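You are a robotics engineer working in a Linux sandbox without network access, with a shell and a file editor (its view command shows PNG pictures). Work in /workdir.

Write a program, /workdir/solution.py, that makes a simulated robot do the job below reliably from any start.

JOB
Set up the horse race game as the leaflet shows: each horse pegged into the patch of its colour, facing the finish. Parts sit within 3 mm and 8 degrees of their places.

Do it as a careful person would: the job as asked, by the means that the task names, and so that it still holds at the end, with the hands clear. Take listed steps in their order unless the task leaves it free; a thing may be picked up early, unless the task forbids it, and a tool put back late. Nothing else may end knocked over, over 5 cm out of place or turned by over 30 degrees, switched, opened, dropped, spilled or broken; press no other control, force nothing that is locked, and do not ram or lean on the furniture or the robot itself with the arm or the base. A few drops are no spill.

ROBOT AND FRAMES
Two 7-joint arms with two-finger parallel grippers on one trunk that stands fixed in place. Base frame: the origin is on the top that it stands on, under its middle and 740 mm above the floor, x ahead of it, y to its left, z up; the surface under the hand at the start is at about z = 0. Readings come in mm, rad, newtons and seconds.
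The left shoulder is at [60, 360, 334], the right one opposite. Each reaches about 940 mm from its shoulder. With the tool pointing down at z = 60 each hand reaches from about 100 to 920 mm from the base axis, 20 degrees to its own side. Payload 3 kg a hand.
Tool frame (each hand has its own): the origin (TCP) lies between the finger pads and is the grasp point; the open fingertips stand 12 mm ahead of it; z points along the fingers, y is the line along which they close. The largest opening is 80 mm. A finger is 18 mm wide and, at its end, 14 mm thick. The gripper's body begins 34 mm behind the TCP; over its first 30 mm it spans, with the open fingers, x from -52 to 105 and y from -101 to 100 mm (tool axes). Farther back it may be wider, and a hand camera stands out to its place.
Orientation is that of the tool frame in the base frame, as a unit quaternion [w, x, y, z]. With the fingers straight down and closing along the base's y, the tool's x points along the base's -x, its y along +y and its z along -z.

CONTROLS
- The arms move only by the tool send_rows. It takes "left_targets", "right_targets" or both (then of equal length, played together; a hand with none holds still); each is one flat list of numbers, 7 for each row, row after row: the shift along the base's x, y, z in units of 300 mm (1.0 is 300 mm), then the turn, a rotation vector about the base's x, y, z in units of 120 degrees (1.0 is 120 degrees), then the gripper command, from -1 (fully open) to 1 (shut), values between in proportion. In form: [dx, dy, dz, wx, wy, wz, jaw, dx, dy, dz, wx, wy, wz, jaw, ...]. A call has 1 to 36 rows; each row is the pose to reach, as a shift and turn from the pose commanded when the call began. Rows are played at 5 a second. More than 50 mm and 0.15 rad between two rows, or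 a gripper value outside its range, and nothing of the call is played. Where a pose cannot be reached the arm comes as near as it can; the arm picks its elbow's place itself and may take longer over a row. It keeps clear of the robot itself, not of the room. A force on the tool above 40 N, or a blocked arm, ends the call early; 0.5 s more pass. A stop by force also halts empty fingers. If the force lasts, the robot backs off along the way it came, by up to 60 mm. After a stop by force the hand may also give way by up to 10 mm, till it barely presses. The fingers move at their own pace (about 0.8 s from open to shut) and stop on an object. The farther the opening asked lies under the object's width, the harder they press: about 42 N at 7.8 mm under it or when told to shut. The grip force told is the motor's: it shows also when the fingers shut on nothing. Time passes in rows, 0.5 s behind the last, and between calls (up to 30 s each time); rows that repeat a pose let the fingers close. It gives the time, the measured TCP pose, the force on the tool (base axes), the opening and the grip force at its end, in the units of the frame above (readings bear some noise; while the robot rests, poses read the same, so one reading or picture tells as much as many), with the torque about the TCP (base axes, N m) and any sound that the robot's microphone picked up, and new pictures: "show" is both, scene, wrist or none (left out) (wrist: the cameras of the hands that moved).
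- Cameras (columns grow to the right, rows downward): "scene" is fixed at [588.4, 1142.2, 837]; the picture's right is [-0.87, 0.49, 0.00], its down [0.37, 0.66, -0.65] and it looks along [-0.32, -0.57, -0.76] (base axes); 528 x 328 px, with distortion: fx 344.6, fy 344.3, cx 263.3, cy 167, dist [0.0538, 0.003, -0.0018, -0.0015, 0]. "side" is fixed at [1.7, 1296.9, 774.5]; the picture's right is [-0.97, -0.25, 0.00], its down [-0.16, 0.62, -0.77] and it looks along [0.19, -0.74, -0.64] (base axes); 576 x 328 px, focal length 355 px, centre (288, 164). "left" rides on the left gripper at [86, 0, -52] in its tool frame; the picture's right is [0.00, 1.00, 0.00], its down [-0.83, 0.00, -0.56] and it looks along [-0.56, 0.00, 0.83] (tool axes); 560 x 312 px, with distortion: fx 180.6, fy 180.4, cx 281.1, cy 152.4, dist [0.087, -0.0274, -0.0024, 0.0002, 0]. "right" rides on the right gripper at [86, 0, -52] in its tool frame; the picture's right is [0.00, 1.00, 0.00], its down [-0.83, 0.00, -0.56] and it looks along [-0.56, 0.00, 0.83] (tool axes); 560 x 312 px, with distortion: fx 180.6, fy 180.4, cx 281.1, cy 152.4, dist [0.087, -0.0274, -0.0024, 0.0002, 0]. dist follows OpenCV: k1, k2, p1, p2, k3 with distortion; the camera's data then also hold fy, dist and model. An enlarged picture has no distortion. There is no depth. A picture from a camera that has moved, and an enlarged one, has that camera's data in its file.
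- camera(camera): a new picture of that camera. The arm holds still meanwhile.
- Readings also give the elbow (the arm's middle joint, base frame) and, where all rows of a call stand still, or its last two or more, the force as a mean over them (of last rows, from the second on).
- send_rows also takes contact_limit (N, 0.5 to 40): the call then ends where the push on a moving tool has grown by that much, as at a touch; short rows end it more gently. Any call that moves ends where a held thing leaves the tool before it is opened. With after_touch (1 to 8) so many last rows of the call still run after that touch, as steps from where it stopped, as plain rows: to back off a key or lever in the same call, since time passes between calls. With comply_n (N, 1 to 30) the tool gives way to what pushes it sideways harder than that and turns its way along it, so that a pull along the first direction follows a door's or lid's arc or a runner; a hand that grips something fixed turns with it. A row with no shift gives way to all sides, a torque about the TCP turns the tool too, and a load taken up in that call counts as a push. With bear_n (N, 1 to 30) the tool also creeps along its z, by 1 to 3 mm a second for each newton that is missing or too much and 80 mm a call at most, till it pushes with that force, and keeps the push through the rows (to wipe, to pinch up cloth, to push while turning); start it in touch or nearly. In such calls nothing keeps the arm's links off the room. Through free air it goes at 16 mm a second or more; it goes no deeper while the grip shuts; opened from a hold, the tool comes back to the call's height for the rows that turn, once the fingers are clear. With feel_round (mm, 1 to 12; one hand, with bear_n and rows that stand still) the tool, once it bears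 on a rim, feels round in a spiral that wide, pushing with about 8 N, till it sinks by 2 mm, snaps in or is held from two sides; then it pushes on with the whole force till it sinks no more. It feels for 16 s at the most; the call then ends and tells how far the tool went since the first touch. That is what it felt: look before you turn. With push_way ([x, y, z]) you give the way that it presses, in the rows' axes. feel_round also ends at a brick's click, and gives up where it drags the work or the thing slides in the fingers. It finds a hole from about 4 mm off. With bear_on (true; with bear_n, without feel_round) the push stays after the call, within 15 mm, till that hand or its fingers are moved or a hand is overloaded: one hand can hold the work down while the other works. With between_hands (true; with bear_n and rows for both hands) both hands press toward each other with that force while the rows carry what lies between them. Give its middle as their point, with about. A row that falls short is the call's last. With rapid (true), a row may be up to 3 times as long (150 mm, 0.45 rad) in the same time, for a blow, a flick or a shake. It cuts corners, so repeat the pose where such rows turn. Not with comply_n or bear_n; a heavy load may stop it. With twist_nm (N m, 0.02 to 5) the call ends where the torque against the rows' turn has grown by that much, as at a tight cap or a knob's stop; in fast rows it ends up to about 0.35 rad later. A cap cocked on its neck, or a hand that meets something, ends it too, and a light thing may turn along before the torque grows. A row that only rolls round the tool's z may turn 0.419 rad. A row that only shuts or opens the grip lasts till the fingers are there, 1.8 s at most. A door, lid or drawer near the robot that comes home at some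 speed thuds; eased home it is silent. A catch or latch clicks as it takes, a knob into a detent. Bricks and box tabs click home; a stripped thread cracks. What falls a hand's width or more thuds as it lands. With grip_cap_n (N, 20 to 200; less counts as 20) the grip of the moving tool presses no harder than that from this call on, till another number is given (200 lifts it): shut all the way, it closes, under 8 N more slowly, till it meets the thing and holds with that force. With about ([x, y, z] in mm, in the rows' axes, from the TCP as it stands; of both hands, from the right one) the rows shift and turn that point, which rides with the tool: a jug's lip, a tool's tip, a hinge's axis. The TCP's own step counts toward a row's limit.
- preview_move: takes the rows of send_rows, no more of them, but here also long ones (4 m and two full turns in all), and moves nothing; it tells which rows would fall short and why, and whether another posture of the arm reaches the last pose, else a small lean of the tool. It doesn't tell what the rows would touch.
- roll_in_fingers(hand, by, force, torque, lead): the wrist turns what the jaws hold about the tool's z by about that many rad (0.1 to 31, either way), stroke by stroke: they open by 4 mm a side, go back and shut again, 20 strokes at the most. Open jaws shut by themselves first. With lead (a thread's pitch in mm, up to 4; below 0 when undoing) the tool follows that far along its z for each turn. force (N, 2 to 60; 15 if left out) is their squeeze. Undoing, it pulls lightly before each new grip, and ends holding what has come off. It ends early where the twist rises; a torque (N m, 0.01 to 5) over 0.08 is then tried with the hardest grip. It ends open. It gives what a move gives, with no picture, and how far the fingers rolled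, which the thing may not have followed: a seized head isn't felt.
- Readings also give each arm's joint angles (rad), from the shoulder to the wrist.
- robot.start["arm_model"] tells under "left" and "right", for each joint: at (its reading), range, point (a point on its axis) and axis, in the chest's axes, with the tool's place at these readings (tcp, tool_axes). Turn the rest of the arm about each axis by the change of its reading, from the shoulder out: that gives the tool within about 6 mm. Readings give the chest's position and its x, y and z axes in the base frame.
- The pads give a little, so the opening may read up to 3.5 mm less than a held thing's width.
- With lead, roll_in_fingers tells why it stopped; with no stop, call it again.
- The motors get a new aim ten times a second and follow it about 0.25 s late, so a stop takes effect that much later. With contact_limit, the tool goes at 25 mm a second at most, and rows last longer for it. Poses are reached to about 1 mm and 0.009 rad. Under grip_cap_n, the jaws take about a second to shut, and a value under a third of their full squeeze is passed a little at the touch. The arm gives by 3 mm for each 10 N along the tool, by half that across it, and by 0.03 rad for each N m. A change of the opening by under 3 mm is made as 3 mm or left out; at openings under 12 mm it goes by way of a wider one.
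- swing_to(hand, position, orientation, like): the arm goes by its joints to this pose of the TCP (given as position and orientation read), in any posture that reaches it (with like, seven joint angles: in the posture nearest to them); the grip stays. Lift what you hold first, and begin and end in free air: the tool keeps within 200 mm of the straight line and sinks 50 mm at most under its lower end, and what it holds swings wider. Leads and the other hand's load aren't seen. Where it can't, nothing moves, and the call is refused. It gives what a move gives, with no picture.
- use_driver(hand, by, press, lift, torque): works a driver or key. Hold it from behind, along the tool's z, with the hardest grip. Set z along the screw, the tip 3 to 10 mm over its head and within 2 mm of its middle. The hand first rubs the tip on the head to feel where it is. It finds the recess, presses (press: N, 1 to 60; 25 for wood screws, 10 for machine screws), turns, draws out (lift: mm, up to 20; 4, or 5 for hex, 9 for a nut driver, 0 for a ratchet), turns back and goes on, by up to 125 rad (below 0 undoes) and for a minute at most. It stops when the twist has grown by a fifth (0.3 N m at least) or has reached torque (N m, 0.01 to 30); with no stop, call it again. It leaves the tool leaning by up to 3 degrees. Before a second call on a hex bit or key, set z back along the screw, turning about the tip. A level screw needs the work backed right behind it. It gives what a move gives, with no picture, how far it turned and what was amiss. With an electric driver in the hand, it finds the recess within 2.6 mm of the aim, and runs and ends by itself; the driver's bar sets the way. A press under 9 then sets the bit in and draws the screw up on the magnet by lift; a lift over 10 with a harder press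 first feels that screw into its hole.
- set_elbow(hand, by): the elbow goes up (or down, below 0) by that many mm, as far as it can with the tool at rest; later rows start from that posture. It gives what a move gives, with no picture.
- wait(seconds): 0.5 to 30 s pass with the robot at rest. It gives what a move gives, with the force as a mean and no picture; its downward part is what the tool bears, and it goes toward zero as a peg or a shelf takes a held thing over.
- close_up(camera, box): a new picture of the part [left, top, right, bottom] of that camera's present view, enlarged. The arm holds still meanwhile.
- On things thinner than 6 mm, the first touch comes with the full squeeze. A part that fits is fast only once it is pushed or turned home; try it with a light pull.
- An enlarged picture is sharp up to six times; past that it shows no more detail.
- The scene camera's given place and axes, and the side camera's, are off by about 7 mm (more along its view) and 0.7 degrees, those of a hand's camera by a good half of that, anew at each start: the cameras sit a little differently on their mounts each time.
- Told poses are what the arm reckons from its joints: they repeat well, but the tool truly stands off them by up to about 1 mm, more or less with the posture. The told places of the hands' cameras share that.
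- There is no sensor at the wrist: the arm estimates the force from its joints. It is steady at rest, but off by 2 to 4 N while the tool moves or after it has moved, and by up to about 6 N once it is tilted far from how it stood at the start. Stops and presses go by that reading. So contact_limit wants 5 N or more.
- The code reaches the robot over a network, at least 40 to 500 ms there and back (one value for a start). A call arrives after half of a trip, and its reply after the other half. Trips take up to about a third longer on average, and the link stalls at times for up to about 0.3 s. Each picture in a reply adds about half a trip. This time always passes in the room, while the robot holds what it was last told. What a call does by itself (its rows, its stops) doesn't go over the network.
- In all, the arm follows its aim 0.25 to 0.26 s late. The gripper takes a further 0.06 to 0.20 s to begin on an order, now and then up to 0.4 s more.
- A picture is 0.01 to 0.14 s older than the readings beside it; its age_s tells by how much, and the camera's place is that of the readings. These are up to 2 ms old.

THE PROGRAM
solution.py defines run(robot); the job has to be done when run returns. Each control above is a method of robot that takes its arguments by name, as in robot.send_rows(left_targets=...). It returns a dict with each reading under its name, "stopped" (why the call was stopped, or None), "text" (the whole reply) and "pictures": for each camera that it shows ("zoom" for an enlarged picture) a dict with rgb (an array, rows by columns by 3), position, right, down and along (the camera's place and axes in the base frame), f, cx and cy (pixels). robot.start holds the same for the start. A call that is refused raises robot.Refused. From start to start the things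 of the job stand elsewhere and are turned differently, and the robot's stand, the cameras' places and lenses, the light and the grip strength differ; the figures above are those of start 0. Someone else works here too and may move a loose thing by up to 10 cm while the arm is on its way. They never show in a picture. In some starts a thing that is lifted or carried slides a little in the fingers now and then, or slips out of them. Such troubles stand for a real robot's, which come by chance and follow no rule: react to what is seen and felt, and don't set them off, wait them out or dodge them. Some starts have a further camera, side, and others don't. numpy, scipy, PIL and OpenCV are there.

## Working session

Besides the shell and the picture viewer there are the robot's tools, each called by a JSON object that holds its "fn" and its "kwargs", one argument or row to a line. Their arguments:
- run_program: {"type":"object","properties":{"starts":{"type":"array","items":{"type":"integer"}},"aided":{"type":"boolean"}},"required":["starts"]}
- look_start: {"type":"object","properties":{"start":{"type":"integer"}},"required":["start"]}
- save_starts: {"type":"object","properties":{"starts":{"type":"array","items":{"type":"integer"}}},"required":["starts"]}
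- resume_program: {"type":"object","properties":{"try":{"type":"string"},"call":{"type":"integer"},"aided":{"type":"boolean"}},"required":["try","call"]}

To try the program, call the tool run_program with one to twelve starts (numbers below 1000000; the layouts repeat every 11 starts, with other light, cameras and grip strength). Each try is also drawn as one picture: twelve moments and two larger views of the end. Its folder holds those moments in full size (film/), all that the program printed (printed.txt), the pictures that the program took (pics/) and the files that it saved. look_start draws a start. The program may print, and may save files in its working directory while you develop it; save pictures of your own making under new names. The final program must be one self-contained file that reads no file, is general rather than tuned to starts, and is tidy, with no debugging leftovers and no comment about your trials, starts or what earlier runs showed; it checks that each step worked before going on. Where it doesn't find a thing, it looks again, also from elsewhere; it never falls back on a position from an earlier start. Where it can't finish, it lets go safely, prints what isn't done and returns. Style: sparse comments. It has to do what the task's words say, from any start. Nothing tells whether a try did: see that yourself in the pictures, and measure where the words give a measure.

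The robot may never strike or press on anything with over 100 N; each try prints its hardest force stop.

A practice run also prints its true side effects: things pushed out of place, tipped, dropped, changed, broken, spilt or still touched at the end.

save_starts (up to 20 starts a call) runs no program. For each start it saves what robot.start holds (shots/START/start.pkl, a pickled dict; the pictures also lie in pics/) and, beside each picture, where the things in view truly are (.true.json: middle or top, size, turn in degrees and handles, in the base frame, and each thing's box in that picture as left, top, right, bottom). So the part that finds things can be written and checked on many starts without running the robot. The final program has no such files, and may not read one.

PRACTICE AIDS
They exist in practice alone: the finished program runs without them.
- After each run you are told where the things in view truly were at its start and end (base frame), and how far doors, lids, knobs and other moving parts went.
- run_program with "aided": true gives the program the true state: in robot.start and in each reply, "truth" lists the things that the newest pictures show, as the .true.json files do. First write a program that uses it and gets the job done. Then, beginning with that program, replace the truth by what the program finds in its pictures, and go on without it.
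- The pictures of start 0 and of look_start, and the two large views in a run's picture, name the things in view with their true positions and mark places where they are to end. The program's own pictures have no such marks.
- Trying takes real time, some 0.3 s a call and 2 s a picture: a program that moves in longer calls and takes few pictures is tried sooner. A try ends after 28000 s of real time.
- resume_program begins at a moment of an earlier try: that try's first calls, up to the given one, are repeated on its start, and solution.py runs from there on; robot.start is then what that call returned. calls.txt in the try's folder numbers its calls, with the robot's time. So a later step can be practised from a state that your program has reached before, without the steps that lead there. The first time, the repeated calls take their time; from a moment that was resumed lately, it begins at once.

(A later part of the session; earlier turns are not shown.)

```bash
cd /workdir; cat src/d_vision.py src/d2_matching.py src/g_finding.py
```

```text
# ---------------------------------------------------------------- seeing

def colour_cast(rgb):
    """The camera's gain for each colour, from the grey things that fill most of a picture."""
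    tone = np.log(rgb.reshape(-1, 3)[::7] + 1.0)
    tone = tone[(tone.min(1) > 3.7) & (tone.max(1) < 5.45)]
    tone, cast = tone - tone.mean(1, keepdims=True), np.zeros(3)
    for radius in (.25, .12, .06):
        cast = np.median(np.vstack([tone[np.linalg.norm(tone - cast, axis=1) < radius], cast]), 0)
    return np.exp(cast).astype(np.float32)


class View:
    def __init__(self, picture, cast=1, mount=EYE, blockers=()):
        axes = np.column_stack([picture[k] for k in ("right", "down", "along")])
        self.told = pose(Rotation.from_matrix(axes).as_matrix(), picture["position"])
        self.tool, self.blockers = self.told @ inv(CAMERA), list(blockers)
        self.f, self.principal = picture["f"], np.array([picture["cx"], picture["cy"]])
        self.size = np.array(picture["rgb"].shape[1::-1])
        self.rgb = cv2.GaussianBlur(picture["rgb"].astype(np.float32) / cast, (0, 0), .7)
        tone = np.log(self.rgb + 14)
        grey = tone.mean(2, keepdims=True)
        self.tone = grey + 2 * (tone - grey)
        self.remount(mount)

    def remount(self, mount):
        self.T = self.told @ mount
        self.eye = self.T[:3, 3]

    def project(self, X):
        d = (X - self.eye) @ self.T[:3, :3]
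        return d[..., :2] / np.maximum(d[..., 2:], 1e-3) * self.f + self.principal

    def shows(self, X, blockers=()):
        uv = self.project(X)
        inside = ((uv > 2) & (uv < self.size - 3)).all(-1)
        inside[inside] = ~hidden(self.blockers + list(blockers), X[inside], self.eye)
        return inside

    def sample(self, image, uv):
        uv = np.clip(uv, -1, 2000).astype(np.float32)
        return cv2.remap(image, uv[..., 0], uv[..., 1], cv2.INTER_LINEAR, borderMode=cv2.BORDER_REPLICATE)


def visible_lines(shape, T, view, blockers, most):
    eye = apply(inv(T), view.eye)
    lines = shape.lines(eye)
    keep = np.flatnonzero(view.shows(apply(T, lines[0] + .5 * lines[2]), blockers))
    keep = keep[np.linspace(0, len(keep) - 1, min(len(keep), most)).astype(int)]
    keep = keep[~shape.shades(lines[0][keep] + .55 * lines[2][keep], eye)]
    return [column[keep] for column in lines]


def probe_lines(lines, T, view, spread):
    """Searches across each edge: its direction, its offset in mm, its weight and how well it is borne out."""
    X, tangent, _, _, polarity = lines
    across = unit(np.cross(tangent, X - apply(inv(T), view.eye)))
    uv = view.project(apply(T, X))
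    normal = unit(view.project(apply(T, X + .1 * tangent)) - uv)[:, ::-1] * [1, -1]
    scale = dot(view.project(apply(T, X + .1 * across)) - uv, normal) * 10
    normal, scale = normal * np.sign(scale)[:, None], np.abs(scale) + 1e-6
    sigma = np.maximum(spread * scale, .8)
    pitch = np.maximum(.8, sigma / 3.2)[:, None]
    steps = np.arange(-10, 11) * pitch
    profile = view.sample(view.tone, uv[:, None] + steps[..., None] * normal[:, None])
    change = profile[:, 2:] - profile[:, :-2]
    strength = np.where(polarity[:, None] != 0, (-polarity[:, None] * change.mean(2)).clip(0), np.sqrt((change ** 2).mean(2)))
    before, peak, after = strength[:, :-2], strength[:, 1:-1], strength[:, 2:]
    is_peak = (peak > before) & (peak >= after)
    offset = is_peak * (steps[:, 2:-2] + pitch * .5 * (before - after) / np.minimum(before - 2 * peak + after, -1e-6))
    weight = is_peak * peak ** 2 / (peak ** 2 + .01) * np.exp(-.5 * (offset / sigma[:, None]) ** 2)
    support = weight.max(1)
    weight = weight ** 2 * np.sqrt(peak)
    return across, dot(weight, offset) / (weight.sum(1) + 1e-9) / scale, support * (spread * scale / sigma) ** 2, support


FLAT = (30, 30, .02, .02, .02, 30)
FREE = (30, 30, 30, 30, 30, 30)


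def refine(shape, T, views, slack=FLAT, axes=None, spreads=(2.5, 1.5, .8, .4), blockers=(), most=500):
    """Fits the shape's edges to the pictures; slack is how far (mm, degrees) it may leave T along the axes."""
    base = pose(np.eye(3) if axes is None else axes[:3, :3], apply(T, shape.centre))
    stiffness = np.diag(1 / (np.array(slack) * np.repeat([1, np.pi / 180], 3)) ** 2)
    change, start = np.zeros(6), inv(base) @ T
    for spread in spreads:
        lines = [visible_lines(shape, T, view, blockers, most) for view in views]
        seen = [(found, view) for found, view in zip(lines, views) if len(found[0]) > 5]
        for _ in range(3):
            normal, pull, local = stiffness.copy(), -stiffness @ change, inv(base) @ T
            for found, view in seen:
                across, offset, weight, _ = probe_lines(found, T, view, spread)
                across = across @ local[:3, :3].T
                slope = np.hstack([across, np.cross(apply(local, found[0]) - change[:3], across)])
                weight = weight * np.where(found[3], 1, .5) / (2 * spread) ** 2
                normal += slope.T * weight @ slope
                pull += slope.T * weight @ offset
            change += 1.3 * np.linalg.solve(normal, pull)
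            T = base @ twist(change) @ start
    support = [probe_lines(found, T, view, .4)[3][found[3]] for found, view in seen]
    return T, np.concatenate(support + [np.zeros(8)]).mean()


def calibrate(views, board):
    """The camera's true place on its hand and the board's pose, from pictures of the board."""
    for view in views:
        view.remount(EYE)
    fits = [refine(BOARD, board, [view], FREE, spreads=(6, 4, 2.5, 1.5, .8, .4, .4), most=900) for view in views]
    pairs = [(view, T) for view, (T, support) in zip(views, fits) if support > .5]
    corners = lattice((-70, 70), (-60, 60), (0,))

    def misfit(v):
        true = board @ twist(v[6:])
        return np.concatenate([(apply(view.told @ twist(v[:6]) @ inv(view.told) @ T, corners) - apply(true, corners)).ravel()
                               for view, T in pairs] + [v[:6] / np.repeat([4, .008], 3), v[8:11] / [.5, .001, .001]])

    v = least_squares(misfit, np.zeros(12), loss="soft_l1").x
    return twist(v[:6]), board @ twist(v[6:]), fits, misfit(v)


# ---------------------------------------------------------------- finding things by their colours

# Hue and its tolerance in degrees, least and most saturation.
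HUES = {"red": (1, 10, .38, 2), "orange": (21.5, 5.5, .56, 2), "wood": (33, 6, .27, .72), "yellow": (43.5, 6, .56, 2),
        "gold": (39, 10, .62, 2), "green": (128, 25, .2, 2), "blue": (222, 16, .33, 2), "purple": (273, 20, .22, 2)}
PLAN_LEVEL, UNSEEN = 20, .25


def ramp(value, start, end):
    return np.clip((value - start) / (end - start), 0, 1)


def disc(radius):
    return cv2.getStructuringElement(cv2.MORPH_ELLIPSE, (2 * int(max(1, round(radius))) + 1,) * 2)


def grain(image, scale):
    """Edges as a field of vectors at twice their angle, so that a dark and a light side count alike."""
    image = image.reshape(*image.shape[:2], -1)
    slope = (np.gradient(image, axis=0) + 1j * np.gradient(image, axis=1)) ** 2
    field = slope.mean(2) / (np.abs(slope).mean(2) + scale ** 2)
    return np.dstack([field.real, field.imag]).astype(np.float32)


class Plan:
    """A picture laid flat on a level plane, as a map for each colour."""

    def __init__(self, view, lo, hi, step, blockers=(), known=()):
        self.view, self.lo, self.step, self.known, self.maps = view, np.array(lo, float), step, known, {}
        xs, ys = (np.arange(a, b, step) for a, b in zip(lo, hi))
        X = lattice(xs, ys, [PLAN_LEVEL]).reshape(len(xs), len(ys), 3)
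        uv = view.project(X)
        self.rgb = view.sample(view.rgb, uv)
        self.hue, self.saturation, self.value = cv2.split(cv2.cvtColor(self.rgb, cv2.COLOR_RGB2HSV))
        ground = view.eye + (X[::2, ::2] - view.eye) * (view.eye[2] - 4) / (view.eye[2] - PLAN_LEVEL)
        self.seen = cv2.resize(view.shows(ground, blockers).astype(np.float32), self.hue.shape[::-1])
        self.grain = grain(view.sample(view.tone, uv), .07) * self.seen[..., None]

    def cells(self, X):
        eye = self.view.eye
        flat = eye + (X - eye) * ((eye[2] - PLAN_LEVEL) / np.maximum(eye[2] - X[..., 2:], 20))
        return np.rint((flat[..., :2] - self.lo) / self.step).astype(int)

    def likeness(self, colour):
        if colour in HUES:
            hue, tolerance, least, most = HUES[colour]
            off = (self.hue - hue + 180) % 360 - 180
            return (np.exp(-np.abs(off / tolerance) ** 3 / 2) * ramp(self.saturation, least - .1, least + .1)
                    * ramp(self.saturation, most + .08, most - .08) * ramp(self.value, 15, 35))
        level = self.rgb[..., 1].clip(0, 255)
        ground = cv2.medianBlur(level.astype(np.uint8), int(75 / self.step) | 1)
        contrast = (level + 5) / (ground + 5.0)
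        return (ramp(contrast, 1.12, 1.45) if colour == "white" else ramp(contrast, .72, .48)) * ramp(self.saturation, .38, .24)

    def map(self, colour):
        """How like the colour each cell is, leaving out what the known things account for."""
        if colour not in self.maps:
            taken = np.zeros(self.hue.shape, np.uint8)
            for thing in self.known:
                cells = self.cells(apply(thing.T, thing.shape.skin[thing.colours == colour]))
                cells = cells[((cells >= 0) & (cells < taken.shape)).all(1)]
                taken[cells[:, 0], cells[:, 1]] = 1
            taken = cv2.dilate(taken, disc(6 / self.step))
            self.maps[colour] = (self.likeness(colour) * (1 - taken) * self.seen).astype(np.float32)
        return self.maps[colour]

    def cut(self, image, corner, size):
        offset = np.float32([[1, 0, -corner[1]], [0, 1, -corner[0]]])
        return cv2.warpAffine(image, offset, (int(size[1]), int(size[0])), flags=cv2.INTER_NEAREST)

    def scores(self, thing, T, reach):
        """How well the thing's colours and its outline fit, for each shift of T by up to reach cells."""
        shape, eye = thing.shape, apply(inv(T), self.view.eye)
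        front = np.flatnonzero(shape.normals @ (eye - shape.centre) > 0)
        front = front[np.argsort(shape.skin[front] @ (eye - shape.centre))]
        cells, border = self.cells(apply(T, shape.skin[front])), 3
        corner = cells.min(0) - border
        cells, size = cells - corner, cells.max(0) - corner + border + 1
        nearest = np.full(size, -1)
        nearest[cells[:, 0], cells[:, 1]] = front
        body = cv2.morphologyEx((nearest >= 0).astype(np.float32), cv2.MORPH_CLOSE, disc(1))
        surround, palette = cv2.dilate(body, disc(border)) - body, thing.palette[nearest]
        weight = (nearest >= 0) * (palette >= 0) * (.25 + (shape.normals[nearest] @ T[2, :3]).clip(0))
        outline = grain(cv2.GaussianBlur(body, (3, 3), 0), .4)
        window = corner - reach, size + 2 * reach
        colours, unseen = 0, UNSEEN * (1 - self.cut(self.seen, *window))
        for index, colour in enumerate(thing.shades):
            stencil = weight * (palette == index) / (weight.sum() + 1e-6) - (colour == thing.colour) * .6 * surround / surround.sum()
            colours += cv2.matchTemplate(self.cut(self.map(colour), *window) + unseen, stencil.astype(np.float32), cv2.TM_CCORR)
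        edges = cv2.matchTemplate(self.cut(self.grain, *window), outline, cv2.TM_CCORR)
        return np.array([colours, edges / np.linalg.norm(outline, axis=2).sum()])

    def worth(self, centre, radius):
        """How much the picture tells of a place: the share that it shows, times its sharpness there."""
        cells = int(radius / self.step) + 1
        share = self.cut(self.seen, self.cells(centre) - cells, (2 * cells, 2 * cells)).mean()
        return share * min(2.5, self.view.f / np.linalg.norm(centre - self.view.eye))

    def peaks(self, thing):
        """Spots where the thing's colour stands out in a streak of about its size."""
        _, width, length = np.sort(thing.shape.hi - thing.shape.lo) / (2 * self.step)
        image = cv2.resize(self.map(thing.colour), None, fx=.5, fy=.5, interpolation=cv2.INTER_AREA)
        half, blur, best = int(max(.5 * length, 1.2 * width)) + 2, width / 6 + .5, 0
        u, v = np.mgrid[-half:half + 1, -half:half + 1]
        for a in np.linspace(0, np.pi, int(4 + .6 * length / blur), endpoint=False):
            along, across = u * np.cos(a) + v * np.sin(a), v * np.cos(a) - u * np.sin(a)
            middle, flanks = (np.exp(-((np.abs(across) - aside) / blur) ** 2 / 2) * (np.abs(along) < .42 * length)
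                              for aside in (0, .75 * width + 1.5))
            kernel = middle / middle.sum() - flanks / flanks.sum()
            best = np.maximum(best, cv2.filter2D(image, -1, kernel, borderType=cv2.BORDER_CONSTANT))
        cells = np.argwhere((best == cv2.dilate(best, np.ones((7, 7)))) & (best > .07))
        return [(best[tuple(cell)], self.lo + (2 * cell + .5) * self.step) for cell in cells]


Find = namedtuple("Find", "score T edges colours")


def resting_poses(shape, floors):
    """The ways in which a shape may rest on floors at these heights, with its middle over the origin."""
    poses = []
    for tilt, period in shape.stances.items():
        T = turn("x", tilt) @ shift(*-shape.centre)
        T = shift(z=-apply(T, shape.skin)[:, 2].min()) @ T
        heights = floors + [floor - PEG for floor in floors if floor and not tilt and shape is not BEAM]
        count = max(1, round(period / min(15, 4.5 + 600 / shape.size)))
        poses += [shift(z=z) @ turn("z", period * (k / count - .5)) @ T for z in heights for k in range(count)]
    return poses


def telling(plans, shape, centre, count):
    """The plans that tell most about a place, with their weights."""
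    ranked = sorted(((plan.worth(centre, shape.size / 3), plan) for plan in plans), key=lambda pair: -pair[0])
    used = [pair for pair in ranked[:count] if pair[0] > .3 * ranked[0][0]]
    return [(worth / sum(worth for worth, _ in used), plan) for worth, plan in used]


def is_borne(shape, T, floors):
    """Whether a thing at T rests on the table or on one of the floors, without being sunk into one."""
    X = apply(T, shape.hull)
    gap = clearance(floors, X)
    return gap[shape.hull[:, 2] > -.5].min() > -3.5 and (X[:, 2].min() < 3 or gap[X[:, 2] < X[:, 2].min() + 1].min() < 1.5)


def match(thing, plans, eye, spot, floors):
    """Poses at which the thing's colours fit round a spot seen from eye, the best first."""
    shape, step, centre = thing.shape, plans[0].step, np.append(spot, PLAN_LEVEL)
    used, reach, found = telling(plans, shape, centre, 2), int(max(20, .2 * shape.size) / step), []
    heights = {round(box.centre[2] + box.extent[2]) for box in floors if box.distance(centre) < .6 * shape.size}
    for T in resting_poses(shape, [0] + sorted(heights)[-1:]) if used else ():
        rise = (apply(T, shape.centre)[2] - PLAN_LEVEL) / (eye[2] - PLAN_LEVEL)
        T = shift(*spot + (eye[:2] - spot) * rise) @ T
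        scores = sum(weight * np.tensordot([.5, 1.2], plan.scores(thing, T, reach), 1) for weight, plan in used)
        best = np.array(np.unravel_index(scores.argmax(), scores.shape))
        found.append((scores.max(), shift(*(best - reach) * step) @ T))
    found.sort(key=lambda pair: -pair[0])
    return [pair for pair in found[:40] if not floors or is_borne(shape, pair[1], floors)]


def judge(thing, T, plans, blockers, slack=FLAT):
    """Fits the thing to the pictures from T on, and tells how well its edges and colours are borne out."""
    shape, edges, colours = thing.shape, 0, 0
    used = telling(plans, shape, apply(T, shape.centre), 3)
    spreads = [spread for spread in (6, 4, 2.5, 1.5, .8) if spread <= 1.5 * plans[0].step]
    T, _ = refine(shape, T, [plan.view for _, plan in used], slack, None, spreads, blockers, 250)
    for weight, plan in used:
        own, support = refine(shape, T, [plan.view], (1, 1, .5, .5, .5, 1), None, (.7, .4), blockers, 300)
        edges += weight * support
        colours += weight * plan.scores(thing, own, 1)[0].max()
    return Find(edges + .5 * colours, own if len(used) == 1 else T, edges, colours)


def search(thing, plans, floors=(), blockers=(), spots=5):
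    """Where the thing may be, the likeliest place first."""
    shape, tried, rough = thing.shape, [], []
    peaks = sorted(((*peak, plan.view.eye) for plan in plans for peak in plan.peaks(thing)), key=lambda peak: -peak[0])
    for strength, spot, eye in peaks:
        if len(tried) < spots and strength > .25 * peaks[0][0] and all(np.linalg.norm(spot - other) > max(16, .16 * shape.size) for other in tried):
            tried.append(spot)
            rough += match(thing, plans, eye, spot, floors)[:10]
    rough.sort(key=lambda pair: -pair[0])
    corners, starts = lattice(*zip(shape.lo, shape.hi)), []
    for score, T in rough:
        gaps = [np.abs(apply(T, corners) - apply(other, corners)).max() for other in starts]
        if score > .45 * rough[0][0] and min(gaps, default=99) > 8 and sum(np.linalg.norm(apply(T - other, shape.centre)) < 30 for other in starts) < 4:
            starts.append(T)
    return sorted((judge(thing, T, plans, blockers) for T in starts[:4 + spots]), key=lambda find: -find.score)
```

```bash
cd /workdir; cat src/f_cell.py src/h_planning.py
```

```text
# ---------------------------------------------------------------- the table and what is on it

class Thing:
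    def __init__(self, name, shape, colour):
        self.name, self.shape, self.colour = name, shape, colour
        self.T, self.known = None, False
        self.colours = np.where(shape.colours == "own", colour, shape.colours)
        self.shades = sorted(set(self.colours) - {""})
        self.palette = np.where(self.colours == "", -1, np.searchsorted(self.shades, self.colours))

    def solids(self):
        return [] if self.T is None else [box.at(self.T) for box in self.shape.boxes]


class Cell:
    def __init__(self, robot):
        self.robot = robot
        self.arms = [Arm(self, side) for side in ("left", "right")]
        self.board, self.leaflet = Thing("board", BOARD, "wood"), Thing("leaflet", LEAFLET, "wood")
        self.blocks = [Thing("block", shape, "wood") for shape in BLOCKS]
        self.parts = ([Thing(f"{colour} horse", HORSE, colour) for colour in PATCHES]
                      + [Thing("fence", FENCE, "white") for _ in range(4)] + [Thing("cup", CUP, "gold")]
                      + [Thing("post", POST, "red") for _ in range(2)] + [Thing("beam", BEAM, "red")])
        self.surveyed = False

    def call(self, control, **arguments):
        reply = getattr(self.robot, control)(**arguments)
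        if "left_position" in reply:
            for arm in self.arms:
                arm.read(reply)
        return reply

    def things(self):
        return [self.board, self.leaflet] + self.blocks + self.parts

    def bounds(self):
        """Room that the arms keep out of: beyond the game's place, and where nothing has been looked at yet."""
        if self.board.T is None:
            return [Box((-100, -2000, 0), (800, 2000, 280))]
        x, y = self.board.T[:2, 3]
        out = [Box((715, -2000, 0), (900, 2000, 1200)), Box((-500, y + 1020, 0), (900, 2000, 1200)),
               Box((440, -2000, 0), (900, y - 620, 285)), Box((160, -2000, 0), (900, y - 620, 130)),
               Box((160, -2000, 0), (900, y - 470, 35))]
        if self.leaflet.T is None:
            out.append(Box((x + 140, y - 300, 0), (900, y + 300, 275)))
        return out if self.surveyed else out + [Box((-100, -2000, 0), (900, 2000, 115))]

    def floors(self):
        return [solid for thing in [self.board] + self.blocks for solid in thing.solids()]

    def fixtures(self):
        return STAND + self.bounds() + self.leaflet.solids()

    def solids(self, *skip):
        return [TABLE] + self.floors() + self.fixtures() + [s for part in self.parts if part not in skip for s in part.solids()]

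    def is_barred(self, step):
        return False

    def photograph(self, camera, lo, hi, zoom=None):
        """The part lo to hi of a camera's view, in one enlargement or, at a given zoom, pieced together from several."""
        full = np.array(self.robot.start["pictures"][camera]["rgb"].shape[1::-1], float)
        lo, hi = np.clip(lo, 0, full - 20), np.clip(hi, 20, full)
        size = full / max(zoom or 1, min(6, (full / (hi - lo)).min()))
        counts = np.ceil((hi - lo - size - 1) / (size - 8)).clip(0).astype(int) + 1
        starts = [np.linspace(a, b - s, n) if n > 1 else [np.clip((a + b - s) / 2, 0, f - s)]
                  for a, b, s, n, f in zip(lo, hi, size, counts, full)]
        tiles = [self.call("close_up", camera=camera, box=[*corner.tolist(), *(corner + size).tolist()])["pictures"]["zoom"]
                 for corner in lattice(*starts)]
        if len(tiles) == 1:
            return tiles[0]
        f = tiles[0]["f"]
        corners = np.array([(np.array([[0, 0], full - 1]) - [t["cx"], t["cy"]]) * f / t["f"] for t in tiles])
        grid = corners.reshape(*counts, 2, 2)
        origin = np.array([grid[0, :, 0, 0].max(), grid[:, 0, 0, 1].max()])
        extent = np.array([grid[-1, :, 1, 0].min(), grid[:, -1, 1, 1].min()]) - origin
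        canvas = np.zeros((int(extent[1]), int(extent[0]), 4), np.float32)
        for tile, corner in zip(tiles, corners[:, 0] - origin):
            layer = np.dstack([tile["rgb"], np.ones(tile["rgb"].shape[:2])]).astype(np.float32)
            layer = cv2.warpAffine(layer, np.c_[np.eye(2) * f / tile["f"], corner], canvas.shape[1::-1])
            shared, filled = (layer[..., 3] > .999) & (canvas[..., 3] > .999), layer[..., 3] > .999
            if shared.sum() > 200:
                layer[..., :3] *= np.median((canvas[shared, :3] + 1) / (layer[shared, :3] + 1), 0)
            canvas[filled] = layer[filled]
        canvas = canvas[..., :3].clip(0, 255).astype(np.uint8)
        return dict(tiles[0], rgb=canvas, cx=-origin[0], cy=-origin[1])

    def outlooks(self, spots, height):
        """Postures high over the table, each with its cost and the spots that it shows well."""
        lo, hi = spots.min(0), spots.max(0)
        poses = np.array([shift(x, y, height) @ turn("z", bearing) @ DOWNWARD @ turn("y", tilt) for x, y, bearing, tilt in
                          lattice((200, 330, 460), span(lo[1], hi[1], 130), np.arange(0, 360, 45), (0, -14))])
        found = []
        for arm in self.arms:
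            q, cost = arm.best_postures(poses)
            easy = np.flatnonzero(cost < 4)
            if not len(easy):
                continue
            easy = easy[arm.room(q[easy], self.solids(), arm.outline()) > 20]
            for i in easy:
                camera = poses[i] @ CAMERA
                d = apply(inv(camera), spots)
                ray = camera[:3, 3] - spots
                shown = ((np.abs(d[:, 0]) < .98 * d[:, 2]) & (d[:, 1] > -.66 * d[:, 2]) & (d[:, 1] < .12 * d[:, 2])
                         & (np.linalg.norm(ray, axis=1) < 580))
                shown[shown] = ~hidden(STAND + self.leaflet.solids()[:1], spots[shown], camera[:3, 3])
                found.append((arm, q[i], cost[i], shown))
        return found


# ---------------------------------------------------------------- choosing grips

# A hold is the part's pose in the tool frame; a station is where and how an arm takes or leaves the part.
Hold = namedtuple("Hold", "T width cost")
Station = namedtuple("Station", "cost arm hold T q opening")
Meeting = namedtuple("Meeting", "cost giver giving taker taking hold T")
RISE, BACK_OFF, HANDOVER_COST = 60, 55, 5

# Closing axis, middle of the gripped spot, width there and a cost.
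GRIP_SPOTS = {
    HORSE: [(s * axis, *rest) for s in (1, -1) for axis, *rest in (
        (Y_AXIS, (0, 0, 22), 10, 0), (Y_AXIS, (-10, 0, 23), 10, .5), (Y_AXIS, (10, 0, 24), 10, .4), (Y_AXIS, (17, 0, 31), 10, 1.5),
        (X_AXIS, (0, 0, -1), 50, .5), (Z_AXIS, (-3, 0, 15), 30.5, 1.5))],
    FENCE: [(Y_AXIS, (x, 0, z), width, cost + (z - 19) / 20) for z in (19, 25)
            for x, width, cost in ((0, 10, .1), (-24, 8, 0), (24, 8, 0), (-48, 10, 1.5), (48, 10, 1.5))]
    + [(Z_AXIS, (0, 0, 15), 30, .5), (Z_AXIS, (-27, 0, 18.5), 20, .3), (Z_AXIS, (27, 0, 18.5), 20, .3)],
    CUP: [(Y_AXIS, (0, 0, 32), 25.6, 0), (Y_AXIS, (0, 0, 2), 22, .5)],
    POST: [(Y_AXIS, (0, 0, z), 14, cost) for z, cost in ((18, .5), (32, .2), (46, 0), (57, 0), (67, .3))],
    BEAM: [(axis, (x, 0, 14), width, abs(x) / 100) for axis, width in ((Y_AXIS, 16), (Z_AXIS, 26)) for x in (-75, -55, -30, 0, 30, 55, 75)]}
TURNS = {HORSE: 1, FENCE: 2, BEAM: 2, CUP: 24, POST: 24}


def symmetries(shape):
    return np.array([turn("z", 360 * k / TURNS[shape]) for k in range(TURNS[shape])])


@functools.cache
def holds_of(shape):
    holds = []
    for axis, centre, width, cost in GRIP_SPOTS[shape]:
        tools = np.array([frame(axis, np.roll(np.abs(axis), 1), centre) @ turn("y", a) @ shift(z=-depth)
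                          for a, depth in lattice(np.arange(0, 360, 15), (0, 4.5, 8.5))])
        X = apply(inv(tools), shape.skin[::3])
        free = np.minimum(clearance(PALM, X, 5) - 3.5, clearance(fingers(width + 1), X, 1)).min(1) > 0
        holds += [Hold(inv(T), width, cost + (np.linalg.norm(T[:3, 3] - centre) / 8) ** 2) for T in tools[free]]
    return holds


def is_watchable(shape, hold):
    """Whether the hand's camera has an end of the held part in view."""
    d = apply(inv(CAMERA) @ hold, np.array([(x, 0, shape.hi[2]) for x in (shape.lo[0], shape.hi[0])]))
    return shape is not BEAM or (np.abs(d[:, 1]) < .72 * d[:, 2]).any()


def crowding(gap, least):
    return np.where(gap < least, np.inf, 2 * (1 - np.minimum(gap, 9) / 9) ** 2)


def hand_cost(cell, part, tools, opening):
    """A cost for each tool pose that grows as the hand nears anything but the part."""
    X = apply(tools, hand_points(opening))
    others = [apply(other.T, other.shape.hull) for other in cell.parts if other is not part and other.T is not None]
    others = np.vstack(others + [np.zeros((0, 3))])
    others = others[np.linalg.norm(others - tools[:, :3, 3].mean(0), axis=1) < 240]
    return (crowding(clearance([TABLE] + cell.floors(), X, 9).min(1), 1.2) / 2 + crowding(clearance(cell.fixtures(), X, 9).min(1), 1.5)
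            + crowding(clearance(PALM + fingers(opening), apply(inv(tools), others), 9).min(1, initial=9), 1.5))


def tool_poses(shape, T, holds, rolls, placing):
    """Tool poses from above for the part at T, also rolled a little: the poses, their holds' numbers and their costs."""
    tools = T @ symmetries(shape)[:, None] @ inv(np.array([hold.T for hold in holds]))
    turns, which = np.nonzero((tools[..., 2, 2] < -.45) & (np.abs(tools[..., 2, 1]) < .2))
    roll = np.tile(rolls, len(which))
    tools, which = np.repeat(tools[turns, which], len(rolls), 0), np.repeat(which, len(rolls))
    for tool, degrees in zip(tools, roll):
        pivot = (T if placing else tool)[:3, 3]
        lean = twist(np.r_[0, 0, 0, unit(np.cross(tool[:3, 1], Z_AXIS)) * np.radians(degrees)])
        tool[:] = shift(*pivot) @ lean @ shift(*-pivot) @ tool
    return tools, which, np.abs(roll) / (3 if placing else 5) + 3 * (1 + tools[:, 2, 2])


def stations(cell, part, T, holds, arms, placing):
    """For each arm and hold the best way to take or leave the part at T, the cheapest first."""
    tools, which, cost = tool_poses(part.shape, T, holds, (0,) if TURNS[part.shape] > 2 else (0, -4, 4, -8, 8), placing)
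    if not len(tools):
        return []
    widths = np.array([hold.width for hold in holds])[which]
    near, openings = np.full(len(tools), np.inf), widths.copy()
    aloft = apply(tools, hand_points(10, fine=False))[..., 2].min(1) > 1
    for width, (spare, price) in itertools.product(set(widths[aloft]), ((7, 0),) if placing else ((14, 0), (7, .8))):
        rows = np.flatnonzero((widths == width) & aloft & (near > price + .5))
        trial = price + hand_cost(cell, part, tools[rows], width + spare) if len(rows) else np.zeros(0)
        openings[rows[trial < near[rows]]] = width + spare
        near[rows] = np.minimum(near[rows], trial)
    cost, best = cost + near, {}
    rows = np.flatnonzero(np.isfinite(cost))
    for arm in arms if len(rows) else ():
        q, strain = arm.free_postures(tools[rows], cell.solids(part) + arm.other.body(arm.other.rest))
        for i, posture, total in sorted(zip(rows, q, cost[rows] + strain + arm.reluctance), key=lambda row: row[2]):
            station = Station(total, arm, holds[which[i]], tools[i], posture, openings[i])
            if total < np.inf and (arm, which[i]) not in best and not cell.is_barred(station):
                best[arm, which[i]] = station
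    return sorted(best.values(), key=lambda station: station.cost + station.hold.cost)


def sharing_costs(shape, first, seconds):
    """How well each second hold goes with the first: costs, and the second's tool pose in the first's frame."""
    tools = first.T @ symmetries(shape)[::1 + TURNS[shape] // 13, None] @ inv(np.array([hold.T for hold in seconds]))
    mine, gap = PALM + fingers(first.width + 10), np.zeros(tools.shape[:2])
    for width in {hold.width for hold in seconds}:
        rows = np.array([hold.width == width for hold in seconds]) & (np.linalg.norm(tools[..., :3, 3] - 150 * tools[..., :3, 2] + 150 * Z_AXIS, axis=-1) > 150)
        gap[rows] = clearance(mine, apply(tools[rows], hand_points(width + 14, fine=False)), 15).min(1, initial=15)
    cost = 1.5 * crowding(gap * .6, 2.5) + .6 * np.abs(tools[..., 2, 2] + .2)
    return cost.min(0), tools[cost.argmin(0), np.arange(len(seconds))]


def meeting(cell, part, giver, first, second, relative):
    """Postures in which the giver, with the first hold, can pass the part on, or None."""
    taker = giver.other
    sweeps = [relative @ shift(z=-back) for back in (0, 15, 35)] + [shift(z=back) @ relative for back in (15, 35)]
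    if clearance(PALM + fingers(first.width + 10), apply(np.array(sweeps), hand_points(second.width + 14))).min() < 3.5:
        return None
    wrists = np.array([-200 * Z_AXIS, apply(relative, -200 * Z_AXIS)])
    across = unit(wrists[1] - wrists[0]) * np.sign(taker.chain.shoulder[1])
    middle = relative[:3, 3] / 2
    up = wrists.mean(0) - middle + [1, .1, 0]
    local = inv(frame(across, unit(up - (up @ across) * across), middle))
    board = cell.board.T[1, 3]
    places = lattice((300, 390, 480), np.linspace(0, .8 * board, 2 + int(abs(board) / 150)), (190, 260, 340), (-35, 0, 35), (0, 35, 70), (0,))
    tools = np.array([shift(x, y, z) @ turn("z", yaw) @ turn("y", -pitch) @ local for x, y, z, yaw, pitch, _ in places])
    solids = cell.solids(part)
    giving, cost = giver.free_postures(tools, solids)
    taking, strain = taker.free_postures(tools @ relative, solids)
    cost = .5 * (cost + strain) + (places[:, 2] - 190) / 200 + np.abs(places[:, 1] - board) / 500
    outline = np.vstack([hand_points(first.width + 10, fine=False), apply(first.T, part.shape.hull)])
    for i in np.argsort(cost)[:40]:
        if cost[i] == np.inf:
            break
        ends = (giver, giving[i], taker.body(taking[i])[:-3 - len(PALM + fingers(0))], outline), (taker, taking[i], giver.body(giving[i])[:-3 - len(PALM + fingers(0))], hand_points(second.width + 14, fine=False))
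        if all(arm.room(q, solids + links, points)[0] > 16 and arm.backed_off(q) is not None for arm, q, links, points in ends):
            found = Meeting(cost[i], giver, giving[i], taker, taking[i], second, relative)
            if not cell.is_barred(found):
                return found
    return None


def relays(cell, part, starts, ends):
    """Ways from a start to an end by one or two hand-overs: their costs, ends and hand-overs, the cheapest first."""
    shape, holds, ways = part.shape, holds_of(part.shape), []
    for start in starts[:30]:
        others = [end for end in ends if end.arm is not start.arm][:60]
        for end, cost, relative in zip(others, *sharing_costs(shape, start.hold, [end.hold for end in others])) if others else ():
            ways.append((HANDOVER_COST + cost + end.hold.cost, start, end, [(start.arm, start.hold, end.hold, relative)]))
    if min((way[0] + way[1].cost + way[2].cost for way in ways), default=np.inf) > 3.2 * HANDOVER_COST:
        prices = np.array([hold.cost for hold in holds])
        for arm in cell.arms:
            firsts, lasts = ([(s, *sharing_costs(shape, s.hold, holds)) for s in [s for s in side if s.arm is arm][:10]] for side in (starts, ends))
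            for (start, there, outward), (end, back, inward) in itertools.product(firsts, lasts):
                i = np.argmin(there + back + prices)
                steps = [(arm, start.hold, holds[i], outward[i]), (arm.other, holds[i], end.hold, inv(inward[i]))]
                ways.append((2 * HANDOVER_COST + there[i] + back[i] + prices[i] + end.hold.cost, start, end, steps))
    ways = [(cost + start.cost + start.hold.cost + end.cost, start, end, steps) for cost, start, end, steps in ways]
    return sorted((way for way in ways if way[0] < np.inf), key=lambda way: way[0])


def plan(cell, part, goal):
    """The cheapest way to bring the part to its goal: a cost and the stations and meetings on the way, or None."""
    holds, holder = holds_of(part.shape), next((arm for arm in cell.arms if arm.load is part), None)
    ends = stations(cell, part, goal, [hold for hold in holds if is_watchable(part.shape, hold.T)], cell.arms, True)
    if holder:
        starts = [Station(0, holder, Hold(holder.hold, holder.width + 1, 0), None, None, None)]
        ends += stations(cell, part, goal, [starts[0].hold], [holder], True)
    else:
        starts = stations(cell, part, part.T, holds, cell.arms, False)
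    direct = [(start.cost + start.hold.cost + end.cost, [start, end]) for start in starts for end in ends
              if start.arm is end.arm and start.hold is end.hold]
    best = min(direct, key=lambda way: way[0], default=(np.inf, None))
    for cost, start, end, steps in relays(cell, part, starts, ends)[:12] if best[0] > 2 * HANDOVER_COST else ():
        if cost < best[0]:
            meetings = [meeting(cell, part, *step) for step in steps]
            if all(meetings):
                return cost, [start, *meetings, end]
    return best
```

```bash
cd /workdir; cat dev/e8.py dev/m2.py dev/m3.py dev/world.py dev/p1.py dev/data.py dev/lib.py dev/both.sh
```

```text
import pickle,time
np.set_printoptions(precision=2,suppress=True,linewidth=200)
def run(robot):
    c=Cell(robot); log=open('log.txt','w'); out=dict(truth={},fixed=[],cal={'left':[],'right':[]},survey=[])
    call=c.call
    def logged(n,**k):
        try: r=call(n,**k)
        except robot.Refused as e:
            print('REFUSED',n,k.get('hand'),np.array(k.get('position',0)),np.array(k.get('like',0)),[a.q for a in c.arms],e,file=log,flush=True); out.setdefault('refused',[]).append((k,[a.q for a in c.arms],str(e))); raise
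        if n=='swing_to': out.setdefault('swings',[]).append((k,[a.q for a in c.arms],r['t']))
        for t in r.get('truth',[]): out['truth'][(t['name'],tuple(t['centre']))]=t
        print(n,r.get('t'),r['stopped'],k.get('hand',''),np.array(k.get('position',k.get('box',0))),file=log,flush=True); return r
    c.call=logged
    ph=c.photograph
    def photo(*a,**k): out['last']=ph(*a,**k); return out['last']
    c.photograph=photo
    def pack(arm): return dict(pic=out['last'],side=arm.side if arm else None,q=[a.q for a in c.arms],T=[a.T for a in c.arms],w=[a.width for a in c.arms])
    for cam in('scene','side'):
        if cam in robot.start['pictures']: c.photograph(cam,np.zeros(2),np.full(2,1000.)); out['fixed'].append(pack(None))
    b=[t for t in robot.start['truth'] if 'board' in t['name']][0]; c.board.T=shift(*b['centre'][:2],22)@turn('z',b['yaw'])
    for a in c.arms:
        if a.T[2,3]<330: a.slide(shift(z=335-a.T[2,3])@a.T,45)
    for a in c.arms: a.park()
    for a in c.arms:
        near=np.clip(apply(inv(c.board.T),a.chain.shoulder)[0],-70,70); used=[]
        for k in range(4):
            P=apply(c.board.T,np.array([near*(1,.2,1,.6)[k],(0,0,30,-30)[k],0]))
            bear=np.arange(0,360,20); poses=a.tool_poses_to_see(P,(230,290),(50,65,80),bear); B=np.tile(bear,6)
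            q,cost=a.best_postures(poses)
            for u in used: cost=cost+3*np.maximum(0,np.cos(np.radians(B-u)))**2
            for i in np.argsort(cost)[:25]:
                if cost[i]<9 and a.room(q[i],a.surroundings(),a.outline())[0]>15 and a.go(q[i]):
                    used.append(B[i]); v=a.look(P+lattice((-65,65),(-65,65),(0,))); out['cal'][a.side].append(pack(a)); print('cal',B[i],i//18,cost[i],file=log); break
        a.park()
    y=c.board.T[1,3]; spots=lattice(np.arange(20,630,25),np.arange(y-470,y+530,25),(15,))
    x=c.board.T[0,3]
    spots=spots[(clearance(STAND,spots)>20)&~((spots[:,0]>x+170)&(abs(spots[:,1]-y)<200))]
    t=time.time(); O=c.outlooks(spots,325); print('outlooks',len(O),time.time()-t,len(spots),file=log)
    todo=np.ones(len(spots),bool); last=None
    for k in range(6):
        arm,q,cost,shown=max(O,key=lambda o:(o[3]&todo).sum()/(8+o[2]+(o[0] is not last)))
        if (shown&todo).sum()<6: break
        if last and last is not arm: last.park()
        last=arm
        if not arm.go(q): O=[o for o in O if o[1] is not q]; print('no way',file=log); continue
        new=spots[shown&todo]; v=arm.look(np.vstack([new+d for d in([45,45,40],[-45,-45,40],[45,-45,-15],[-45,45,-15])]),3)
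        todo&=~(shown&v.shows(spots)); print('survey',arm.side,len(new),todo.sum(),v.size,file=log); out['survey'].append(pack(arm))
    out['start']={k:v for k,v in robot.start.items()}; del out['last']
    pickle.dump(out,open('data.pkl','wb'))
MORE=('d2_matching','g_finding')
exec(open('/workdir/dev/data.py').read())
def err(th,T,t): return (apply(T,th.shape.centre)[:2]-t['centre'][:2]).round(0), round((heading(T[:3,0])-t['yaw']+180)%360-180,1)
for s in sorted(RUNS):
    d,c,tr,V=scene(s); B=c.board.T; y=B[1,3]; get=lambda n:[t for t in tr if n in t['name']][0]
    t0=time.time(); F=[mkview(c,p) for p in d['fixed']]; o=[]
    for v in F:
        f=search(c.board,[Plan(v,(0,-900),(750,900),4)],spots=4); o.append((f[0][2].round(2),f[0][3].round(2),err(c.board,f[0].T,get('board')),[round(x.score,2) for x in f[1:3]]) if f else None)
    print(s,'board',*o,round(time.time()-t0,1)); t0=time.time()
    P=[Plan(v,(-60,y-520),(720,y+600),4,[],[c.board]) for v in V]
    for th,n in((c.leaflet,'leaflet'),(c.blocks[0],'horse block'),(c.blocks[1],'fence block')):
        f=search(th,P,spots=4,within=(lambda p:p[0]>B[0,3]+136) if n=='leaflet' else lambda p:True)
        if n=='leaflet': t=get(n); print('   ',n,f and (f[0][2].round(2),f[0][3].round(2),(apply(f[0].T,np.array([96.5,0,0]))[:2]-t['centre'][:2]).round(),round(heading(f[0].T[:3,0])-t['yaw']-90,1),[round(x.score,2) for x in f[1:4]]),round(time.time()-t0,1))
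        else: print('   ',n,f[0][2].round(2),f[0][3].round(2),err(th,f[0].T,get(n)),[round(x.score,2) for x in f if np.linalg.norm(x.T-f[0].T)>10][:3],round(time.time()-t0,1))
MORE=('d2_matching','g_finding')
exec(open('/workdir/dev/data.py').read())
def terr(th,T,tr):
    n=th.name if 'horse' in th.name else {'fence':'white fence'}.get(th.name,th.name); C=apply(T,th.shape.centre)
    ts=[t for t in tr if n in t['name']]; t=min(ts,key=lambda t:np.linalg.norm(C-t['centre'])); per={HORSE:360,FENCE:180,BEAM:180}.get(th.shape,1)
    dy=(heading(T[:3,0])-t['yaw']-90*(th.shape is BEAM)+per/2)%per-per/2; dt=angle(T[:3,2],Z_AXIS)-t['tilt']; dp=np.linalg.norm(C-t['centre'])
    return dp<6 and abs(dy)<8 and abs(dt)<8, dp, dy, dt
for s in [int(a) for a in sys.argv[1:]] or sorted(RUNS):
    d,c,tr,V=scene(s); B=c.board.T; x,y=B[:2,3]; get=lambda n:[t for t in tr if n in t['name']][0]
    t0=time.time()
    f=search(c.leaflet,[Plan(v,(x+140,y-400),(720,y+400),4) for v in V],spots=3); t=get('leaflet'); c.leaflet.T=f[0].T
    print(s,'leaflet',f[0][2].round(2),f[0][3].round(2),(apply(f[0].T,np.array([96.5,0,0]))[:2]-t['centre'][:2]).round(),round(heading(f[0].T[:3,0])-t['yaw']-90,1),np.array([x.score for x in f if np.linalg.norm(x.T-f[0].T)>10][:2]))
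    P=[Plan(v,(-60,y-520),(720,y+600),4,c.leaflet.solids()[:1],[c.board]) for v in V]
    for b in c.blocks: b.T=search(b,P,spots=3)[0].T
    floors=[s for t in [c.board]+c.blocks for s in t.solids()]; bl=floors+c.leaflet.solids()[:1]; known=[c.board]
    P=[Plan(v,(-60,y-500),(700,y+600),2,c.leaflet.solids()[:1],known) for v in V]; line=''
    for th in c.parts[::-1]:
        t1=time.time()
        for p in P: p.maps.pop(th.colour,None)
        same=[k for k in known if k.name==th.name]
        if same: f=[x for x in f if all(clearance(k.solids(),apply(x.T,th.shape.hull)).min()>-2 for k in same)]
        else: f=search(th,P,floors,bl,{FENCE:20,POST:8}.get(th.shape,10 if th.colour=='black' else 4))
        if not f: print('  NONE',th.name); continue
        E=[terr(th,x.T,tr) for x in f]; th.T=f[0].T; known.append(th)
        far=max([x.score for x,e in zip(f,E) if e[1]>30],default=0); near=max([x.score for x,e in zip(f,E) if not e[0] and e[1]<=30],default=0); good=max([x.score for x,e in zip(f,E) if e[0]],default=0)
        line+=f' {th.name[:3]}{"" if E[0][0] else "!!"} {good:.2f}/{near:.2f}/{far:.2f}'
        if not E[0][0]: print('   BAD',th.name,np.array(E[0][1:]),apply(th.T,th.shape.centre),f[0][2:])
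    print('  ',line,round(time.time()-t0),flush=True)
exec(open('/workdir/dev/data.py').read())
SLOTS=[(f'{c} horse',shift(*xy)) for c,xy in PATCHES.items()]+[('fence',shift(x,y)) for y in(122,-122) for x in(-104,24)]+[('cup',shift(158,18))]+[('post',shift(116,y)) for y in(122,-122)]+[('beam',shift(116,0,76)@turn('z',90))]
def world(s):
    d=data(s); c=Cell(Fake(d['start'])); tr=truths(d); get=lambda n:[t for t in tr if n in t['name']]
    b=get('board')[0]; c.board.T=shift(*b['centre'][:2],22)@turn('z',b['yaw'])
    t=get('leaflet')[0]; c.leaflet.T=shift(*t['centre'][:2],0)@turn('z',t['yaw']+90)@shift(-96.5)
    for k,n in zip(c.blocks,('horse block','fence block')): t=get(n)[0]; k.T=shift(*t['centre'][:2],20)@turn('z',t['yaw'])
    G=pickle.load(open('/workdir/dev/cache/G.pkl','rb'))[s]
    for p in c.parts:
        i=[i for i,g in enumerate(G) if p.name in g[0]][0]; T=G.pop(i)[2]; C=apply(T,p.shape.centre)
        T=min((shift(*C[:2])@turn('z',heading(T[:3,0]))@R for R in [shift(z=f-apply(turn('x',tl)@shift(*-p.shape.centre),p.shape.skin)[:,2].min())@turn('x',tl)@shift(*-p.shape.centre) for f in(0,10,22) for tl in list(p.shape.stances)+[-90,-87]]),key=lambda U:np.abs(U-T).sum())
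        p.T=T; p.known=True
    for a in c.arms: a.q=a.rest; a.T=a.chain.frames(a.q)[0,6]
    c.surveyed=True
    return c
def show(c,p,way):
    if way[1] is None: return 'NO WAY'
    o=f'{way[0]:.1f}'
    for st in way[1]:
        if isinstance(st,Station):
            if st.T is None: continue
            o+=f' [{st.arm.side[0]} c{st.cost:.1f} tilt{angle(st.T[:3,2],-Z_AXIS):.0f} roll{np.degrees(np.arcsin(st.T[2,1])):.0f} at{inv(st.hold.T)[:3,3].round()} w{st.hold.width:.0f}+{st.opening-st.hold.width:.0f}]'
        else: o+=f' <meet c{st.cost:.1f} {st.giver.chain.frames(st.giving)[0,6,:3,3].round()}>'
    return o
MORE=('h_planning',)
exec(open('/workdir/dev/world.py').read())
t0=time.time(); print([len(holds_of(s)) for s in GRIP_SPOTS],time.time()-t0)
for s in [int(a) for a in sys.argv[1:]]:
    if s in(0,8,30): continue
    c=world(s); left=list(c.parts); print('start',s,c.board.T[:2,3]); T0=time.time()
    for n,G in SLOTS:
        p=[p for p in left if p.name==n][0]; left.remove(p); t0=time.time(); w=plan(c,p,c.board.T@G)
        if w[0]>3.5: print('  ',n,apply(p.T,p.shape.centre).round(),show(c,p,w),f'{time.time()-t0:.1f}s',flush=True)
        p.T=c.board.T@G
    print('   time',round(time.time()-T0))
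LIBS=('a_geometry','b_shapes','b2_models','c_kinematics','d_vision','e_motion','f_cell')+tuple(globals().get('MORE',()))
exec(open('/workdir/dev/lib.py').read())
RUNS={int(p.split('start')[1]):p for p in sorted(glob.glob('/workdir/runs/011_*')+glob.glob('/workdir/runs/012_*')+glob.glob('/workdir/runs/014_*')) if os.path.exists(p+'/data.pkl')}
def data(s): return pickle.load(open(RUNS[s]+'/data.pkl','rb'))
class Fake:
    Refused=Exception
    def __init__(s,start): s.start=start
def setarms(c,p):
    for a,q,T,w in zip(c.arms,p['q'],p['T'],p['w']): a.q,a.T,a.width=q,T,w
def mkview(c,p):
    setarms(c,p)
    if p['side'] is None:
        v=View(p['pic'],colour_cast(p['pic']['rgb']),EYE,STAND+c.arms[0].body()+c.arms[1].body())
    else:
        a=c.arms[p['side']=='right']; v=View(p['pic'],colour_cast(a.lens['rgb']),EYE if a.mount is None else a.mount); v.blockers=a.blockers(v.tool)
    v.raw=p['pic']['rgb']; v.side=p['side']; return v
def truths(d):
    o={}
    for t in d['truth'].values():
        if any(w in t['name'] for w in('horse','fence','post','cup','beam','race')): o[(t['name'],tuple(np.round(np.array(t['centre'])/8)))]=t
    return list(o.values())
def scene(s):
    d=data(s); c=Cell(Fake(d['start'])); tr=truths(d)
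    b=[t for t in tr if 'board' in t['name']][0]; B=shift(*b['centre'][:2],22)@turn('z',b['yaw'])
    f=f'/workdir/dev/cache/cal{s}.pkl'
    if not os.path.exists(f):
        o={}
        for a in c.arms:
            vs=[mkview(c,p) for p in d['cal'][a.side]]
            o[a.side]=calibrate(vs,B)[:2] if len(vs)>1 else (EYE,B)
        pickle.dump(o,open(f,'wb'))
    o=pickle.load(open(f,'rb'))
    for a in c.arms: a.mount=o[a.side][0]
    c.board.T=o['left' if B[1,3]>0 else 'right'][1]
    return d,c,tr,[mkview(c,p) for p in d['survey']]
import sys,glob,json,time,pickle,os
sys.path.insert(0,'/workdir/dev')
from util import load,gridimg,gam
for _f in LIBS if 'LIBS' in globals() else ('a_geometry','b_shapes','b2_models','c_kinematics','d_vision'):
    exec(compile(open(f'/workdir/src/{_f}.py').read(),_f,'exec'))
np.set_printoptions(precision=2,suppress=True,linewidth=200)
K=np.array([1,1,1,57.3,57.3,57.3])
def getview(path,mount=EYE,width=80):
    c=load(path); v=View(c,1,mount); v.raw=c['rgb']; v.blockers=[b.at(v.tool) for b in PALM[:3]+fingers(width)]; return v
def rectv(v,T,w,h,s):
    g=lattice((np.arange(int(h*s))+.5)/s-h/2,(np.arange(int(w*s))+.5)/s-w/2).reshape(int(h*s),int(w*s),2)
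    X=apply(T,np.stack([g[...,1],0*g[...,0],-g[...,0]],-1)); uv=v.project(X).astype(np.float32)
    return cv2.remap(v.raw,uv[...,0],uv[...,1],cv2.INTER_CUBIC)
def draw(v,items,z=2,blockers=(),im=None):
    im=cv2.resize(gam(v.raw,.75),None,fx=z,fy=z,interpolation=cv2.INTER_CUBIC) if im is None else im
    for shape,T in items:
        L=visible_lines(shape,T,v,blockers,3000)
        for u,s in zip(v.project(apply(T,L[0])),L[3]):
            cv2.circle(im,(int(((u[0]+.5)*z-.5)*16),int(((u[1]+.5)*z-.5)*16)),14 if z>1 else 8,(0,255,0) if s else (0,255,255),-1,cv2.LINE_AA,4)
    return im
def save(ims,cols,path='/workdir/dev/g.png'):
    H=max(i.shape[0] for i in ims); W=max(i.shape[1] for i in ims); o=[]
    for i in ims: c=np.zeros((H,W,3),np.uint8); c[:i.shape[0],:i.shape[1]]=i; o.append(c)
    while len(o)%cols: o.append(np.zeros_like(o[0]))
    cv2.imwrite(path,np.vstack([np.hstack(o[i:i+cols]) for i in range(0,len(o),cols)])[...,::-1])
#!/bin/sh
export OMP_NUM_THREADS=1 OPENBLAS_NUM_THREADS=1 OPENCV_FOR_THREADS_NUM=1
(python3 $1 0 1 2 3 4 5 6 > /tmp/a.txt 2>&1 & python3 $1 7 8 9 10 11 19 30 > /tmp/b.txt 2>&1; wait; cat /tmp/a.txt /tmp/b.txt) | sed 's/np.float[0-9]*//g; s/array//g'
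```

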